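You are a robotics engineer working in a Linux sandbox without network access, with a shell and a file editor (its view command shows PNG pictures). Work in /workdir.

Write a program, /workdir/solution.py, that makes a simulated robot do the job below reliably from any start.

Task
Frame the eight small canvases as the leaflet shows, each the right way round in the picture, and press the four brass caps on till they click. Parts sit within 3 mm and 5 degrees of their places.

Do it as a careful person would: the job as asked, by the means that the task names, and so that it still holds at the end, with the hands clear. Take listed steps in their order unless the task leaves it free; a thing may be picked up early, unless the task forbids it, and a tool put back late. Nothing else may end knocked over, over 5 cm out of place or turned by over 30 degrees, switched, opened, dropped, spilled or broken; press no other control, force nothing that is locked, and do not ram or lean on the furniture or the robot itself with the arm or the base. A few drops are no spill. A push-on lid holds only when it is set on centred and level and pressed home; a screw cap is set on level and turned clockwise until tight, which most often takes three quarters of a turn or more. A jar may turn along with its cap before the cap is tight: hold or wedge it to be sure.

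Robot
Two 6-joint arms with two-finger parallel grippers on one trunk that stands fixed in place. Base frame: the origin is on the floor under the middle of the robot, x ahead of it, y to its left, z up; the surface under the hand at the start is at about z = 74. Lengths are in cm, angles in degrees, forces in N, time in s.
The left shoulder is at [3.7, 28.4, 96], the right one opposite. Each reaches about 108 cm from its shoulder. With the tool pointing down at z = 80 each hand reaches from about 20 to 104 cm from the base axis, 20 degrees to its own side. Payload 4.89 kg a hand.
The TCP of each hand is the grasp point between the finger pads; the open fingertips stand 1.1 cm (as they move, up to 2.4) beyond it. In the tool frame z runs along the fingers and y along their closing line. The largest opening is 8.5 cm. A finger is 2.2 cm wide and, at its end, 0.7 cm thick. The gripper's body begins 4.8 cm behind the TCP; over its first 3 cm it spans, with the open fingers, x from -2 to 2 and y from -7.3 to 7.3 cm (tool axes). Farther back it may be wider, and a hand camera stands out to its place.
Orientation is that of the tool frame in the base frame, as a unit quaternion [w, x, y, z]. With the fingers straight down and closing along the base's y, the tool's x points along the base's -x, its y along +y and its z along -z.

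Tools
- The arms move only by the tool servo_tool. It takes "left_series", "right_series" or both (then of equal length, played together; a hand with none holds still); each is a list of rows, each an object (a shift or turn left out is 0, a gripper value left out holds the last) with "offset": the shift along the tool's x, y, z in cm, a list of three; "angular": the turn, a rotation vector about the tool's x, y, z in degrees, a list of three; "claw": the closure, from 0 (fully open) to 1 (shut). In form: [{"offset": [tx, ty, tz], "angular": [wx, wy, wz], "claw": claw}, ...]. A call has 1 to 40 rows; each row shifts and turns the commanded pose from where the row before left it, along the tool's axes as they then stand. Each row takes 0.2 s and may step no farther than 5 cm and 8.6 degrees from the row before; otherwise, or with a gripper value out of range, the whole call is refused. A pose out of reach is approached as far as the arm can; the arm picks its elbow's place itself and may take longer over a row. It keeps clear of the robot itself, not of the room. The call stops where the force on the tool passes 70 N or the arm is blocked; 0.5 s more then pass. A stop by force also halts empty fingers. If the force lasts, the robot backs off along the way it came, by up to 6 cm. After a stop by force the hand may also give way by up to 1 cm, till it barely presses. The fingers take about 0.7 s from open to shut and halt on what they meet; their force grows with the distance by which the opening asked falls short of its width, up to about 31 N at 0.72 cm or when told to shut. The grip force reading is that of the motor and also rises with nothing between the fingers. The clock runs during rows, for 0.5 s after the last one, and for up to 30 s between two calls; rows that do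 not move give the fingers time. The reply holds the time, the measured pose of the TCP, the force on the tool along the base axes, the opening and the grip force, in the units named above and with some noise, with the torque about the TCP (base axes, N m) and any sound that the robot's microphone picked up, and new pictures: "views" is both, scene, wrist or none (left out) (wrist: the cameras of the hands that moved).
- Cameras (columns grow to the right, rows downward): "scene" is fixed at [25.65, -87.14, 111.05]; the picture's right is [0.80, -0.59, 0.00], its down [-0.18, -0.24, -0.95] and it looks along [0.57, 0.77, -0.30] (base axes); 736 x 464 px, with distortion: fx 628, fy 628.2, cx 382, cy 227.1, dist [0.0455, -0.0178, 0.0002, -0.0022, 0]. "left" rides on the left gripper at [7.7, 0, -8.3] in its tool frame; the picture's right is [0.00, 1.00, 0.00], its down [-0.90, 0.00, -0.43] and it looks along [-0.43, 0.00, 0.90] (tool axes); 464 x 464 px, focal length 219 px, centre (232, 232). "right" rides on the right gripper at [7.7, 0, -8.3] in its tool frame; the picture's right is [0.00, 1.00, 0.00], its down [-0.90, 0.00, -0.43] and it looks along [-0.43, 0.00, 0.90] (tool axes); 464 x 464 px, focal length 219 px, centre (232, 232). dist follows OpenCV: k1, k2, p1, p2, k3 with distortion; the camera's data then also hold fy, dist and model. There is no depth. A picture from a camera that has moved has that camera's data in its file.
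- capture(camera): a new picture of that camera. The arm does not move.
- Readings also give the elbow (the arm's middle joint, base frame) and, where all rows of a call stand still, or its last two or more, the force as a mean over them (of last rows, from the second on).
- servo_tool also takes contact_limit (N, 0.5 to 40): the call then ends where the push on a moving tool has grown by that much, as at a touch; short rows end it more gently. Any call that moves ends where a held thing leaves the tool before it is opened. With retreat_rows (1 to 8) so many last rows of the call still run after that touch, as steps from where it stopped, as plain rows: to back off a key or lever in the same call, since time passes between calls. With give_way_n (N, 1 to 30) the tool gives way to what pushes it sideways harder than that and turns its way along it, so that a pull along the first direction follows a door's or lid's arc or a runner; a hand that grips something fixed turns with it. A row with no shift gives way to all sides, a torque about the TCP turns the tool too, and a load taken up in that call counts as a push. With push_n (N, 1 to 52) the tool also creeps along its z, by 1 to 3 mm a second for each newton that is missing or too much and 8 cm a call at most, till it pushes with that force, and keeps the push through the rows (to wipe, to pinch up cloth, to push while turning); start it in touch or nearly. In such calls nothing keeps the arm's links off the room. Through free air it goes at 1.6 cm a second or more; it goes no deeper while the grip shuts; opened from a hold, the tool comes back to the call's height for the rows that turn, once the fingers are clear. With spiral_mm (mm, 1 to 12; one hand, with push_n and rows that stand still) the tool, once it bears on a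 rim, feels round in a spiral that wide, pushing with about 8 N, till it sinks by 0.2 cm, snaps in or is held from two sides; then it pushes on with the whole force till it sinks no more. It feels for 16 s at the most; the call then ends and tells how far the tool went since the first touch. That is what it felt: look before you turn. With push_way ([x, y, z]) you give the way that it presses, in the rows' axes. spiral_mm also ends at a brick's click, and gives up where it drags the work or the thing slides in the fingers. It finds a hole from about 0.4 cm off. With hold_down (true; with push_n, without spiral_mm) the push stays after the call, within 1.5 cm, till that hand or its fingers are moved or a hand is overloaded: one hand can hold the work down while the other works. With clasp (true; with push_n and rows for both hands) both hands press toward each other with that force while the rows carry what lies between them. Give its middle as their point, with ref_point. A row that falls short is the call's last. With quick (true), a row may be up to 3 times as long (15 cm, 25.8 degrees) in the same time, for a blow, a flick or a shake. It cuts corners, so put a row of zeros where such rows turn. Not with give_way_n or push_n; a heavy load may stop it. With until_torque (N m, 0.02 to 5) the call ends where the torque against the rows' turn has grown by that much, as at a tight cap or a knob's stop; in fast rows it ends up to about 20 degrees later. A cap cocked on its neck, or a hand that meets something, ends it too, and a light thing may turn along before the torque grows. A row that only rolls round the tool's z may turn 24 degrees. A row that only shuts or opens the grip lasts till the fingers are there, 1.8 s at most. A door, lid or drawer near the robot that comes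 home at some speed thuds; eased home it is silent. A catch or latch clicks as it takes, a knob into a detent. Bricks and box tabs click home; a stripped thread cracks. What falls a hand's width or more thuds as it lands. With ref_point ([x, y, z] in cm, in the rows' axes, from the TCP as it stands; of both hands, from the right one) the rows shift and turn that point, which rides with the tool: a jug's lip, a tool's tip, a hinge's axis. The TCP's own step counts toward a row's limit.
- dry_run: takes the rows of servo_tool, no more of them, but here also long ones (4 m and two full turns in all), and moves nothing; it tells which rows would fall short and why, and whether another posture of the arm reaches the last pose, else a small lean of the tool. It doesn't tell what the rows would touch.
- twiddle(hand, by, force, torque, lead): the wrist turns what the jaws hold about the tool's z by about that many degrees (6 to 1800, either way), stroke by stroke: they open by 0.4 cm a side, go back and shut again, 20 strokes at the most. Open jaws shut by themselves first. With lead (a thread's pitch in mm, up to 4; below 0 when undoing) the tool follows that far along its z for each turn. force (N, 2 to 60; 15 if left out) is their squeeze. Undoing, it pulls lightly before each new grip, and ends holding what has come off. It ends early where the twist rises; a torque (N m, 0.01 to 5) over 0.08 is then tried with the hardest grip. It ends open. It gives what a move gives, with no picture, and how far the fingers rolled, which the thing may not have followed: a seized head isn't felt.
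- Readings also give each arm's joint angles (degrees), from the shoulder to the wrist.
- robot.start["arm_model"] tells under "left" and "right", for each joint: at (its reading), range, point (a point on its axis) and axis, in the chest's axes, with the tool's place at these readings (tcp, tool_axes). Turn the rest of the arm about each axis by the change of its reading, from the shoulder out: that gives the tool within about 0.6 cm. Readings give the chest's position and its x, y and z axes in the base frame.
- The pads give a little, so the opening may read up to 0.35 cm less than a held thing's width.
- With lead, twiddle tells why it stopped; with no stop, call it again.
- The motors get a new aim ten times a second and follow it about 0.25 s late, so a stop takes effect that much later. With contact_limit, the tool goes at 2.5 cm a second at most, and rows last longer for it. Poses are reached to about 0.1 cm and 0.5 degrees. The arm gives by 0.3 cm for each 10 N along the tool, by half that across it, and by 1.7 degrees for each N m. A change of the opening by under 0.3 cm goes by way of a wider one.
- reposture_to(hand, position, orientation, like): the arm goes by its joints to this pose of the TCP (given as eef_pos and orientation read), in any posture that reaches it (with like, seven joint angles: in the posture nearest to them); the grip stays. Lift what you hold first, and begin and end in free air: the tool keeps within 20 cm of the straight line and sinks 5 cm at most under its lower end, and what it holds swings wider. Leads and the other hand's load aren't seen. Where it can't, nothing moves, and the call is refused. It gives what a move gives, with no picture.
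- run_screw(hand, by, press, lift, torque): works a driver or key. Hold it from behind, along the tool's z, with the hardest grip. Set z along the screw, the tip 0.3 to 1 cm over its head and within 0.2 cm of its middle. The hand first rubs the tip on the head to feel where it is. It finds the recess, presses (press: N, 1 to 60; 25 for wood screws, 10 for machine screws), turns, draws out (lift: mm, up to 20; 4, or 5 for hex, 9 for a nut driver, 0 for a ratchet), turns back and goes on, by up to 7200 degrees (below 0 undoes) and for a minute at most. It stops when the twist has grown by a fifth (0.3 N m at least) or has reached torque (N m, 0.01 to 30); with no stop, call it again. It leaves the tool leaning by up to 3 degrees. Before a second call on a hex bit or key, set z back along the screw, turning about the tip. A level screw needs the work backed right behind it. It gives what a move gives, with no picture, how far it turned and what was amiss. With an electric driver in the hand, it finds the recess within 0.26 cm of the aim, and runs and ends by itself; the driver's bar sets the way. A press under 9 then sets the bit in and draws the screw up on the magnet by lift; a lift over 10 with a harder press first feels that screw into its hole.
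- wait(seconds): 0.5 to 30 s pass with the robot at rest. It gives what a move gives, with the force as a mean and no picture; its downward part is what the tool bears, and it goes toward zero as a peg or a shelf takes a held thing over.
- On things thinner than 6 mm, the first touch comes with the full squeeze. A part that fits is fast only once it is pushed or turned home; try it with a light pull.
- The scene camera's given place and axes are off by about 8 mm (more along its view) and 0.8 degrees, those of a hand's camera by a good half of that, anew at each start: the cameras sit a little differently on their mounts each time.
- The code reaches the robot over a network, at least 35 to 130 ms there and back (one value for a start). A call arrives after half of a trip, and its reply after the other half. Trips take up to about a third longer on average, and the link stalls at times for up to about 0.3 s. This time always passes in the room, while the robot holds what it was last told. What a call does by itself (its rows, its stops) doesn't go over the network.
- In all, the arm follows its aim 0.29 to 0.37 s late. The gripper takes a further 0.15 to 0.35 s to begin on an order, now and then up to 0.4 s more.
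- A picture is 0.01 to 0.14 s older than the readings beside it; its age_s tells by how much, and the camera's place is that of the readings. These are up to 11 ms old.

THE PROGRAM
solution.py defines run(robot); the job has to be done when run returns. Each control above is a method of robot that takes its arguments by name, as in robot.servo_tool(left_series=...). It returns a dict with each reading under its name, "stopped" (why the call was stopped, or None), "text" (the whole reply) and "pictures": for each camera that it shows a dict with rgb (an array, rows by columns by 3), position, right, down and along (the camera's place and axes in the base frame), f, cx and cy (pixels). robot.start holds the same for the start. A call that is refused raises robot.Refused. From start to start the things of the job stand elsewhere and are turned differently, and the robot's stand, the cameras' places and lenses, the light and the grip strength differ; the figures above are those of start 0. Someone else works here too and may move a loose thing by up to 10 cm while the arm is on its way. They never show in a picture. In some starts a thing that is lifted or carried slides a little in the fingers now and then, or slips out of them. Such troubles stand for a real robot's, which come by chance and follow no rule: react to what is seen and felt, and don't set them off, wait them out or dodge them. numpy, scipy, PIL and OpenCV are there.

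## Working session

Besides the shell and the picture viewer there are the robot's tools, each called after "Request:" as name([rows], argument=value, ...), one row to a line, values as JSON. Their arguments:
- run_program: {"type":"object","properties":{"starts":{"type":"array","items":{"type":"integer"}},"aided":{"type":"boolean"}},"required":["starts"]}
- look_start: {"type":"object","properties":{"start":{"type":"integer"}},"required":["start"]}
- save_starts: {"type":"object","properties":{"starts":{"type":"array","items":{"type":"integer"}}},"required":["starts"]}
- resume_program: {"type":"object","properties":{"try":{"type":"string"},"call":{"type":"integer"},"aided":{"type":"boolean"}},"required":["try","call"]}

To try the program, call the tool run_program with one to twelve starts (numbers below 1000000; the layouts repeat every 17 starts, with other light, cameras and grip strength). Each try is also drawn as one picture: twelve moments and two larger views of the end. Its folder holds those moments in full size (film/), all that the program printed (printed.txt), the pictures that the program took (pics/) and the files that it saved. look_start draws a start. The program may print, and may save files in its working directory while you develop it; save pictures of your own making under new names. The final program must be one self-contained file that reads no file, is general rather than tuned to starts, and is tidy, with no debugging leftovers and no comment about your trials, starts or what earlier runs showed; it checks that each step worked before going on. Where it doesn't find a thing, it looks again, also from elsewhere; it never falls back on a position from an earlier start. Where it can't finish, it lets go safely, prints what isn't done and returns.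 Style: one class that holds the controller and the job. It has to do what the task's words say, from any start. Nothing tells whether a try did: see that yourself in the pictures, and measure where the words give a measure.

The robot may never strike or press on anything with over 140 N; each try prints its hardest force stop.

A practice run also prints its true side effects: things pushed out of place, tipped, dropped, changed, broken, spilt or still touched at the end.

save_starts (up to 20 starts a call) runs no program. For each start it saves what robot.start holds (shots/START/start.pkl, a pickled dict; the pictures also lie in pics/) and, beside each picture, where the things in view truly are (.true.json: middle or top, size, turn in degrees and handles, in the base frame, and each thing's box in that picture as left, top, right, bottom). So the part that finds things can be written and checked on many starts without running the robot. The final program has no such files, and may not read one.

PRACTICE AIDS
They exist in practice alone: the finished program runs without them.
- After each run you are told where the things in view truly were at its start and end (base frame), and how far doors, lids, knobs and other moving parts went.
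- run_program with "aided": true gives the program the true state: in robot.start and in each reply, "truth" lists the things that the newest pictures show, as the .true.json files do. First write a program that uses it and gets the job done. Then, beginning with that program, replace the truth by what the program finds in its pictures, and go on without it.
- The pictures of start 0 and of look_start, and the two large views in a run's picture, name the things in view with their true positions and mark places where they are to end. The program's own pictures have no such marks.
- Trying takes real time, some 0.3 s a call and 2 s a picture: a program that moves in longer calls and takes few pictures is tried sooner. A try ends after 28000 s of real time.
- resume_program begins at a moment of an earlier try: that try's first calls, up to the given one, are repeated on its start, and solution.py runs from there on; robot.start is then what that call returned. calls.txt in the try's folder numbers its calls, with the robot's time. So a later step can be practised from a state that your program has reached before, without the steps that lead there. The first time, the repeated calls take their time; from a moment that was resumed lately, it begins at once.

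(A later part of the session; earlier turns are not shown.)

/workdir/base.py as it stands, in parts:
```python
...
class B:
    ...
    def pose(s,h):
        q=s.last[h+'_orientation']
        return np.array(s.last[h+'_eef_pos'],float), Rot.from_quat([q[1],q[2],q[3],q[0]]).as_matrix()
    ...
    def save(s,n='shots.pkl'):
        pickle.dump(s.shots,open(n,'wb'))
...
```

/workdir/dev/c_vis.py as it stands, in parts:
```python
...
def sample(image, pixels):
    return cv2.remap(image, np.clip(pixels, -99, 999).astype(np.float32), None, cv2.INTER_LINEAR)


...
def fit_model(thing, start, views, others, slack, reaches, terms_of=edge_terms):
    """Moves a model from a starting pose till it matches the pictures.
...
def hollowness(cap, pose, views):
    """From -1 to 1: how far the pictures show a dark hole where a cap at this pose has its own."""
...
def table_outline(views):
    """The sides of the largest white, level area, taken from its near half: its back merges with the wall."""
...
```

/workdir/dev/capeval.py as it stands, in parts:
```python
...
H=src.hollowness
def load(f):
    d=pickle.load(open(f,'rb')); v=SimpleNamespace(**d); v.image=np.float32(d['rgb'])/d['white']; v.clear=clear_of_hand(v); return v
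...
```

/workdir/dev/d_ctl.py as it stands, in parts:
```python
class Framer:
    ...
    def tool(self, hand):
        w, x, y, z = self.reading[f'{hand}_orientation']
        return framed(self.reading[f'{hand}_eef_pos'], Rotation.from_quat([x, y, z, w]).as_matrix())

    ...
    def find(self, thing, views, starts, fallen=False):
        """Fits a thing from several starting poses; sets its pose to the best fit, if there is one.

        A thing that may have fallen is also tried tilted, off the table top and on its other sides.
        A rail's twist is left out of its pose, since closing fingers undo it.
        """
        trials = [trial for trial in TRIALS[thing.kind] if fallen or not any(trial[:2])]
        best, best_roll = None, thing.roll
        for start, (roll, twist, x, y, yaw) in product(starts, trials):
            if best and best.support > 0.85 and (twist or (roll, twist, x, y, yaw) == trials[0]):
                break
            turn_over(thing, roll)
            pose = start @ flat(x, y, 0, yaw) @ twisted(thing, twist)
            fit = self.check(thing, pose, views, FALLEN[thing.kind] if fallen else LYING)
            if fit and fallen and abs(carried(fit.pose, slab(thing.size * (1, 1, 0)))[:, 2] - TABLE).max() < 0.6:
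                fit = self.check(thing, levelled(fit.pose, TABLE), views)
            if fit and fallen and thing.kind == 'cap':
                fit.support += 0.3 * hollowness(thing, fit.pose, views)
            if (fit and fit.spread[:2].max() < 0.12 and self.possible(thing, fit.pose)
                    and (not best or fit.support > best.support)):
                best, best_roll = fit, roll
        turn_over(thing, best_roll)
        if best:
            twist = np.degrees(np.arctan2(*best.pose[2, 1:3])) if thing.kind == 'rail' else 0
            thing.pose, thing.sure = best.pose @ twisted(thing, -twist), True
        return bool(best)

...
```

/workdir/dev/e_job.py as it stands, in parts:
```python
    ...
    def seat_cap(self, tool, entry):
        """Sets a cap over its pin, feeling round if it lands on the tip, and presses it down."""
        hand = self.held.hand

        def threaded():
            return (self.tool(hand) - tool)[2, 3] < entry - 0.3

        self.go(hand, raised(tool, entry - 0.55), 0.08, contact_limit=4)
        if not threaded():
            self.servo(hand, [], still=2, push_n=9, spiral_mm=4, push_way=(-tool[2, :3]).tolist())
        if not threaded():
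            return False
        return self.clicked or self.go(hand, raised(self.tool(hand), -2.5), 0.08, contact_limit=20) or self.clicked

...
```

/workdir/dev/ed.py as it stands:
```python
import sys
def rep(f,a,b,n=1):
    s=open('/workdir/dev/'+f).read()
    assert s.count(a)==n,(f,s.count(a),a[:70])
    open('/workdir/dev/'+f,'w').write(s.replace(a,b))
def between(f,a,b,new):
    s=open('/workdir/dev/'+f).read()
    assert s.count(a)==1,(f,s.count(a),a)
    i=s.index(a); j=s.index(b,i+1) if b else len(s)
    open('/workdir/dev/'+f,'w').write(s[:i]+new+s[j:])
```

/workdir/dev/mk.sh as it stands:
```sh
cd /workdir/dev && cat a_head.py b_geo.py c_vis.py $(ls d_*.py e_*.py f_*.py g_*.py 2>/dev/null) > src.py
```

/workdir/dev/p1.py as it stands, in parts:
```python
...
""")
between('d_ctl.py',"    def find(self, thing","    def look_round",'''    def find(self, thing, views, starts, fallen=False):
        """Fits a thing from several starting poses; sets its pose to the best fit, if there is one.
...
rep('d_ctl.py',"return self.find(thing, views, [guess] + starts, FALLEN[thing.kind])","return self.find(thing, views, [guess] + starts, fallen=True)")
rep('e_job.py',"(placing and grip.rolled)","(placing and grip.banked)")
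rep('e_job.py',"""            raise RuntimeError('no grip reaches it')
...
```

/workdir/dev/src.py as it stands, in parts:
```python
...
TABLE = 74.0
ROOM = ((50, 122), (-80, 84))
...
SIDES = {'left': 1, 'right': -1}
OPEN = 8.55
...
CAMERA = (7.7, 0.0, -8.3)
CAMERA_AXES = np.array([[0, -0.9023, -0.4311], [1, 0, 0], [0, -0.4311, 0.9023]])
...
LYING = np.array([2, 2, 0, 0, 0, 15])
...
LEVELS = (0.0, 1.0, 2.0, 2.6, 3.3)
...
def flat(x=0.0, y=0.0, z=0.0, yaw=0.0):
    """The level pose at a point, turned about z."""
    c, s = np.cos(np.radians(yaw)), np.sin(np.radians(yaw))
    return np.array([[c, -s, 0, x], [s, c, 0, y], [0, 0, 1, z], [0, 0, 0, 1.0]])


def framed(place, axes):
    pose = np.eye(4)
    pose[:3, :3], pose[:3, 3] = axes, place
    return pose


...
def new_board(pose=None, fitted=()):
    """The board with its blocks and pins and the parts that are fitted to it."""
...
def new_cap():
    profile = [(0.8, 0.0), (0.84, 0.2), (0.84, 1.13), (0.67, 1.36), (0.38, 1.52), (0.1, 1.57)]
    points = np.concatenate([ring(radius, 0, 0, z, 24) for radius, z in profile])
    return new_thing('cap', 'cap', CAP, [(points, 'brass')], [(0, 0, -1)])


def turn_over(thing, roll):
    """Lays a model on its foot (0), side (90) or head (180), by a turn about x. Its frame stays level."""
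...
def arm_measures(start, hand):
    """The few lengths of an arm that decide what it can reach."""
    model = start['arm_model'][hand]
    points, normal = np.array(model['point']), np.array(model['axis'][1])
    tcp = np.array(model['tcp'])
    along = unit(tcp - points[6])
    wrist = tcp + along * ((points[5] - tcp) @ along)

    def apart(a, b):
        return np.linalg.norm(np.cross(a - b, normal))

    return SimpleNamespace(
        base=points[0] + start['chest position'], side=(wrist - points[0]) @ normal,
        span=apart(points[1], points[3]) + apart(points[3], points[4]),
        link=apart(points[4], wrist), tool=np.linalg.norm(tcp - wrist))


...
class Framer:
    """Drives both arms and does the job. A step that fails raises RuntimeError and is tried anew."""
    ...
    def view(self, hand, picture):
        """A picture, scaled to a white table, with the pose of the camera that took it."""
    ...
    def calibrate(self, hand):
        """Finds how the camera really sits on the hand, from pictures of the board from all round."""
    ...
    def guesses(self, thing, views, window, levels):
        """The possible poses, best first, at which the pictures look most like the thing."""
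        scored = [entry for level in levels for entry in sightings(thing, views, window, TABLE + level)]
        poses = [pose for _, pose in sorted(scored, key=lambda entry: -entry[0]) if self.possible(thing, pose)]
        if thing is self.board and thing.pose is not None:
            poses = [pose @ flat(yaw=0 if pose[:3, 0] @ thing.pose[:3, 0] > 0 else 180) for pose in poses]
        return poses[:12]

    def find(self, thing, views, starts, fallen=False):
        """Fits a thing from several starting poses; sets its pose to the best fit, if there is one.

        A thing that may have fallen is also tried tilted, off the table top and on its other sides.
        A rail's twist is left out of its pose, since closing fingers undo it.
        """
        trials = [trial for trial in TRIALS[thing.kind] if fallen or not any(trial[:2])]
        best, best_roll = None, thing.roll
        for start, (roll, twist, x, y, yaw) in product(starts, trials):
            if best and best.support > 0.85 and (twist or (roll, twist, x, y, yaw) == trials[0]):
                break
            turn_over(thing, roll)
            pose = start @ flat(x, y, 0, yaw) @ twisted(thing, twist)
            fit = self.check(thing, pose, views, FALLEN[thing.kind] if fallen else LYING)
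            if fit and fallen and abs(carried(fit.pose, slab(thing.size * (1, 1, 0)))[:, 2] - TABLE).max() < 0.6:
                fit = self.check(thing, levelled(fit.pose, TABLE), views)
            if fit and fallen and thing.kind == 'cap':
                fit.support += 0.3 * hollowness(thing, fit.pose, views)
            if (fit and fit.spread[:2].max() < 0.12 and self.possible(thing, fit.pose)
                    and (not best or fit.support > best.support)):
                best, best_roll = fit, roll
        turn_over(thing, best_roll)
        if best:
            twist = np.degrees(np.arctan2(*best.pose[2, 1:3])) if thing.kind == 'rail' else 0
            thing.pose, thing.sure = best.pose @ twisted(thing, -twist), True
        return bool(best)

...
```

```bash
cd /workdir/dev && python - <<'EOF'
from ed import *
rep('d_ctl.py','''            if fit and fallen and thing.kind == 'cap':
                fit.support += 0.3 * hollowness(thing, fit.pose, views)
''','''                if fit and thing.kind == 'cap':
                    fit.support += 0.3 * hollowness(thing, fit.pose, views)
''')
rep('e_job.py','''        if not threaded():
            return False
        return self.clicked or''','''        beside = np.linalg.norm((self.tool(hand) - tool)[:2, 3]) > 0.6 and not self.clicked
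        if beside or not threaded():
            return False
        return self.clicked or''')
EOF
sh mk.sh; grep -h "servo p9 s4" ../runs/03*/log.txt | sed 's/.*went: //' | cut -c1-70 | sort | awk '{print}' | head -50
cat > capratio.py <<'EOF'
from capeval import *
import random
S=pickle.load(open('/tmp/capset.pkl','rb')); random.seed(2)
S=[o for o in S if o[1][2]<75.2 and not o[6] and 17<o[4]<28]
for name,sel in (('down',[o for o in S if o[2]>150]),('up',random.sample([o for o in S if o[2]<20],200)),('side',[o for o in S if 70<o[2]<110][:80])):
    r=[]
    for o in sel:
        v=load(o[0]); cap=new_cap(); turn_over(cap,180)
        fit=fit_model(cap,flat(o[1][0],o[1][1],TABLE),[v],[],LYING,(8,6,4,2,2))
        if fit.seen>12: r.append(H(cap,fit.pose,[v,v]))
    print(name,len(r),np.percentile(r,[0,5,25,50,75,95,100]).round(2))
EOF
python capratio.py; python - <<'EOF'
import glob
from PIL import Image,ImageDraw
s=Image.new('RGB',(120*12,120*6))
for j,d in enumerate(('039_start71','040_start93')):
    ps=sorted(glob.glob(f'/workdir/runs/{d}/pics/*.png'), key=lambda p:int(p.split('/')[-1].split('_')[0]))[-48:-12]
    for i,p in enumerate(ps):
        im=Image.open(p).crop((172,220,292,340)); ImageDraw.Draw(im).text((2,2),p.split('/')[-1][:5],fill=(255,0,0)); s.paste(im,(i%12*120,(j*3+i//12)*120))
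s.save('/workdir/v/s71.png')
EOF
```

```text
[-0.01, -0.09, -0.76] heard: snap stopped in row 2 (right hand): sank;
[-0.01, 0.02, -0.15] heard: snap stopped in row 2 (right hand): sank; 
[-0.01, 0.13, -0.25] heard: snap stopped in row 2 (right hand): sank; 
[-0.02, -0.06, -0.69] stopped in row 2 (right hand): sank; 
[-0.03, -0.22, 0.02] stopped in row 2 (right hand): sank; 
[-0.03, 0.07, -0.75] heard: snap stopped in row 2 (right hand): sank; 
[-0.05, -0.12, -0.76] heard: snap stopped in row 2 (right hand): sank;
[-0.05, 0.02, -0.72] heard: snap stopped in row 2 (left hand): sank; 
[-0.05, 0.04, -0.69] heard: snap stopped in row 2 (right hand): sank; 
[-0.05, 0.06, -0.05] stopped in row 2 (right hand): sank; 
[-0.06, -0.11, -0.6] stopped in row 2 (right hand): sank; 
[-0.07, -0.02, -0.73] heard: snap stopped in row 2 (right hand): sank;
[-0.07, -0.03, -0.61] stopped in row 2 (right hand): sank; 
[-0.07, -0.09, -0.72] heard: snap stopped in row 2 (right hand): sank;
[-0.07, -0.1, 0.01] stopped in row 2 (right hand): sank; 
[-0.08, -0.01, -0.72] heard: snap stopped in row 2 (right hand): sank;
[-0.08, -0.03, 0.0] stopped in row 2 (right hand): sank; 
[-0.08, -0.06, -0.64] stopped in row 2 (right hand): sank; 
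[-0.08, -0.07, -0.74] heard: snap stopped in row 2 (right hand): sank;
[-0.08, -0.09, -0.59] stopped in row 2 (right hand): sank; 
[-0.09, -0.02, -0.04] stopped in row 2 (left hand): sank; 
[-0.1, -0.08, -0.58] stopped in row 2 (right hand): sank; 
[-0.1, -0.08, -0.76] heard: snap stopped in row 2 (right hand): sank; 
[-0.1, -0.09, -0.8] heard: snap stopped in row 2 (right hand): sank; 
[-0.1, -0.13, -0.01] stopped in row 2 (right hand): sank; 
[-0.1, 0.04, -0.61] stopped in row 2 (left hand): sank; 
[-0.11, -0.05, -0.77] heard: snap stopped in row 2 (right hand): sank;
[-0.11, -0.07, -0.01] stopped in row 2 (right hand): sank; 
[-0.12, -0.12, -0.8] heard: snap stopped in row 2 (right hand): sank; 
[-0.13, -0.3, -0.86] heard: snap stopped in row 2 (right hand): sank; 
[-0.13, 0.06, -0.77] heard: snap stopped in row 2 (right hand): sank; 
[-0.14, -0.02, -0.79] heard: snap stopped in row 2 (right hand): sank;
[-0.14, -0.21, -0.01] stopped in row 2 (right hand): sank; 
[-0.17, -0.21, 0.02] stopped in row 2 (right hand): sank; 
[-0.17, 0.0, -0.82] heard: snap stopped in row 2 (right hand): sank; 
[-0.21, -0.13, -0.93] heard: snap stopped in row 2 (right hand): sank;
[-0.24, 0.23, -0.86] heard: snap stopped in row 2 (right hand): sank; 
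[-0.29, 0.14, -0.04]
[-0.52, -0.25, 0.03] stopped in row 2 (right hand): sank; 
[-0.72, -0.43, -0.63] stopped in row 2 (right hand): sank; 
[0.0, -0.06, -0.7] heard: snap stopped in row 2 (right hand): sank; 
[0.0, -0.09, 0.01] stopped in row 2 (right hand): sank; 
[0.01, -0.04, -0.76] heard: snap stopped in row 2 (right hand): sank; 
[0.01, 0.03, -0.71] heard: snap stopped in row 2 (right hand): sank; 
[0.03, 0.0, -0.09] heard: snap stopped in row 2 (right hand): sank; 
[0.03, 0.06, -0.28] heard: snap stopped in row 2 (right hand): sank; 
[0.04, 0.07, -0.74] heard: snap stopped in row 2 (right hand): sank; 
[0.07, 0.05, 0.02] stopped in row 2 (right hand): sank; 
[0.08, 0.05, -0.57] stopped in row 2 (right hand): sank; 
[0.13, -0.48, -0.05]
down 34 [0.   0.39 1.   1.   1.   1.   1.  ]
up 150 [-1.   -1.   -1.   -1.   -1.    0.    0.17]
side 79 [-1.   -1.   -1.   -1.   -1.   -0.12  0.51]
```

View /workdir/v/s71.png

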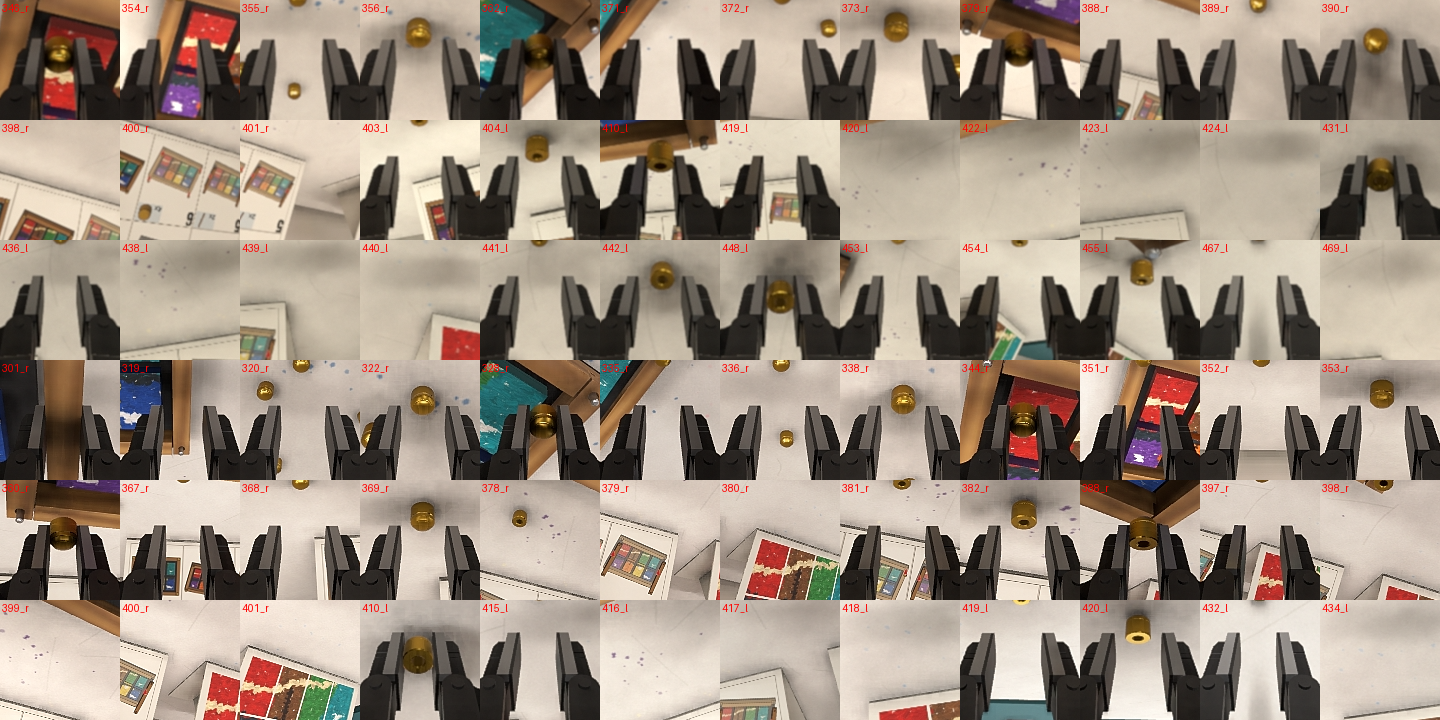

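```bash
cd /workdir/dev && cat ../runs/040_start93/pics/378_right.json | head -c 500; echo; cat > capreplay.py <<'EOF'
from capeval import *
import json
from PIL import Image
def mk(F,p,gap=OPEN):
    j=json.load(open(p[:-4]+'.json')); hand=p.split('_')[-1][:-4]; j['rgb']=np.array(Image.open(p).convert('RGB'))
    axes=Rotation.from_matrix(np.array([j['right'],j['down'],j['along']]).T).as_matrix()@np.linalg.inv(CAMERA_AXES)
    F.tool=lambda h:framed(np.array(j['position'])-axes@CAMERA,axes); F.gap=lambda h:gap
    return F.view(hand,j)
for d,ids in (('039_start71',(398,400,401)),('040_start93',(378,379,380))):
    ps=sorted(glob.glob(f'/workdir/runs/{d}/pics/*.png'),key=lambda p:int(p.split('/')[-1].split('_')[0]))
    ps=[p for p in ps if int(p.split('/')[-1].split('_')[0])>0]
    F=Framer.__new__(Framer); F.white={}; F.mount={h:np.eye(4) for h in SIDES}; F.table=np.array([(0,0,-99.)]); F.board=new_board(); F.parts=[]
    F.arms={h:arm_measures(pickle.load(open('/workdir/shots/0/start.pkl','rb')),h) for h in SIDES}
    sv=[mk(F,p) for p in ps[:10]]
    F.board.pose=F.guesses(F.board,sv,ROOM,LEVELS[:1])[0]
    it=iter([p for p in ps[10:] if 'right' in p.split('/')[-1]]); F.look_from=lambda h,t:mk(F,next(it))
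    print(F.calibrate('right'))
    F.table=table_outline(sv); F.board.pose=None
    views=[mk(F,f'/workdir/runs/{d}/pics/{i}_right.png') for i in ids]
    for h in (lambda *a:0,H):
        src.hollowness=h; cap=new_cap(); F.parts=[cap]
        print(d,F.find(cap,views,F.guesses(cap,views,((88,110),(-40,50)),LEVELS[:1]),True),cap.roll,cap.pose is not None and cap.pose[:3,3].round(1))
EOF
time python capreplay.py
```

```text
{"position": [81.4, -5.26, 94.89], "right": [-0.4413, 0.8973, -0.0056], "down": [0.7642, 0.3791, 0.5218], "along": [0.4704, 0.2259, -0.8531], "f": 218.8, "cx": 232.0, "cy": 232.0, "age_s": 0.098}
True
039_start71 True 0 [96.  -3.5 74. ]
039_start71 True 180 [95.8 -3.5 74. ]
True
040_start93 True 180 [96.3 -0.9 74. ]
040_start93 True 180 [96.3 -0.9 74. ]
real	0m8.313s
user	0m6.384s
sys	0m0.275s
```

```bash
cd /workdir/dev && python - <<'EOF'
from ed import *
rep('d_ctl.py','''        A rail's twist is left out of its pose, since closing fingers undo it.
''','''        A rail's twist is left out of its pose, since closing fingers undo it. A cap's outline is much
        the same on every side, so its hole decides.
''')
EOF
sh mk.sh && cp src.py ../solution.py && awk 'length>120' src.py; diff bak/v039/solution.py ../solution.py; python -c "import ast;ast.parse(open('/workdir/solution.py').read())"
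```

```text
679a680,692
> def hollowness(cap, pose, views):
>     """From -1 to 1: how far the pictures show a dark hole where a cap at this pose has its own."""
>     rim = cap.ridges[cap.owners < 0]
>     points, facing = carried(pose, rim[:, 0]), pose[:3, :3] @ rim[0, 2]
>     middle, votes = points.mean(0), []
>     for view in views:
>         pixels = project(view, middle + np.multiply.outer((0.6, 1.55), points - middle))[0]
>         if unit(view.pose[:3, 3] - middle) @ facing > 0.45 and sample(view.clear, pixels).min() > 0.99:
>             inner, outer = sample(view.image, pixels)[..., 0]
>             votes.append(2 * ramp(inner.mean() / (np.percentile(outer, 25) + 1e-6), 1.1, 0.7) - 1)
>     return sum(votes) / max(len(votes), 2)
> 
> 
1058c1071,1072
<         A rail's twist is left out of its pose, since closing fingers undo it.
---
>         A rail's twist is left out of its pose, since closing fingers undo it. A cap's outline is much
>         the same on every side, so its hole decides.
1069a1084,1085
>                 if fit and thing.kind == 'cap':
>                     fit.support += 0.3 * hollowness(thing, fit.pose, views)
1649c1665,1666
<         if not threaded():
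---
>         beside = np.linalg.norm((self.tool(hand) - tool)[:2, 3]) > 0.6 and not self.clicked
>         if beside or not threaded():
```

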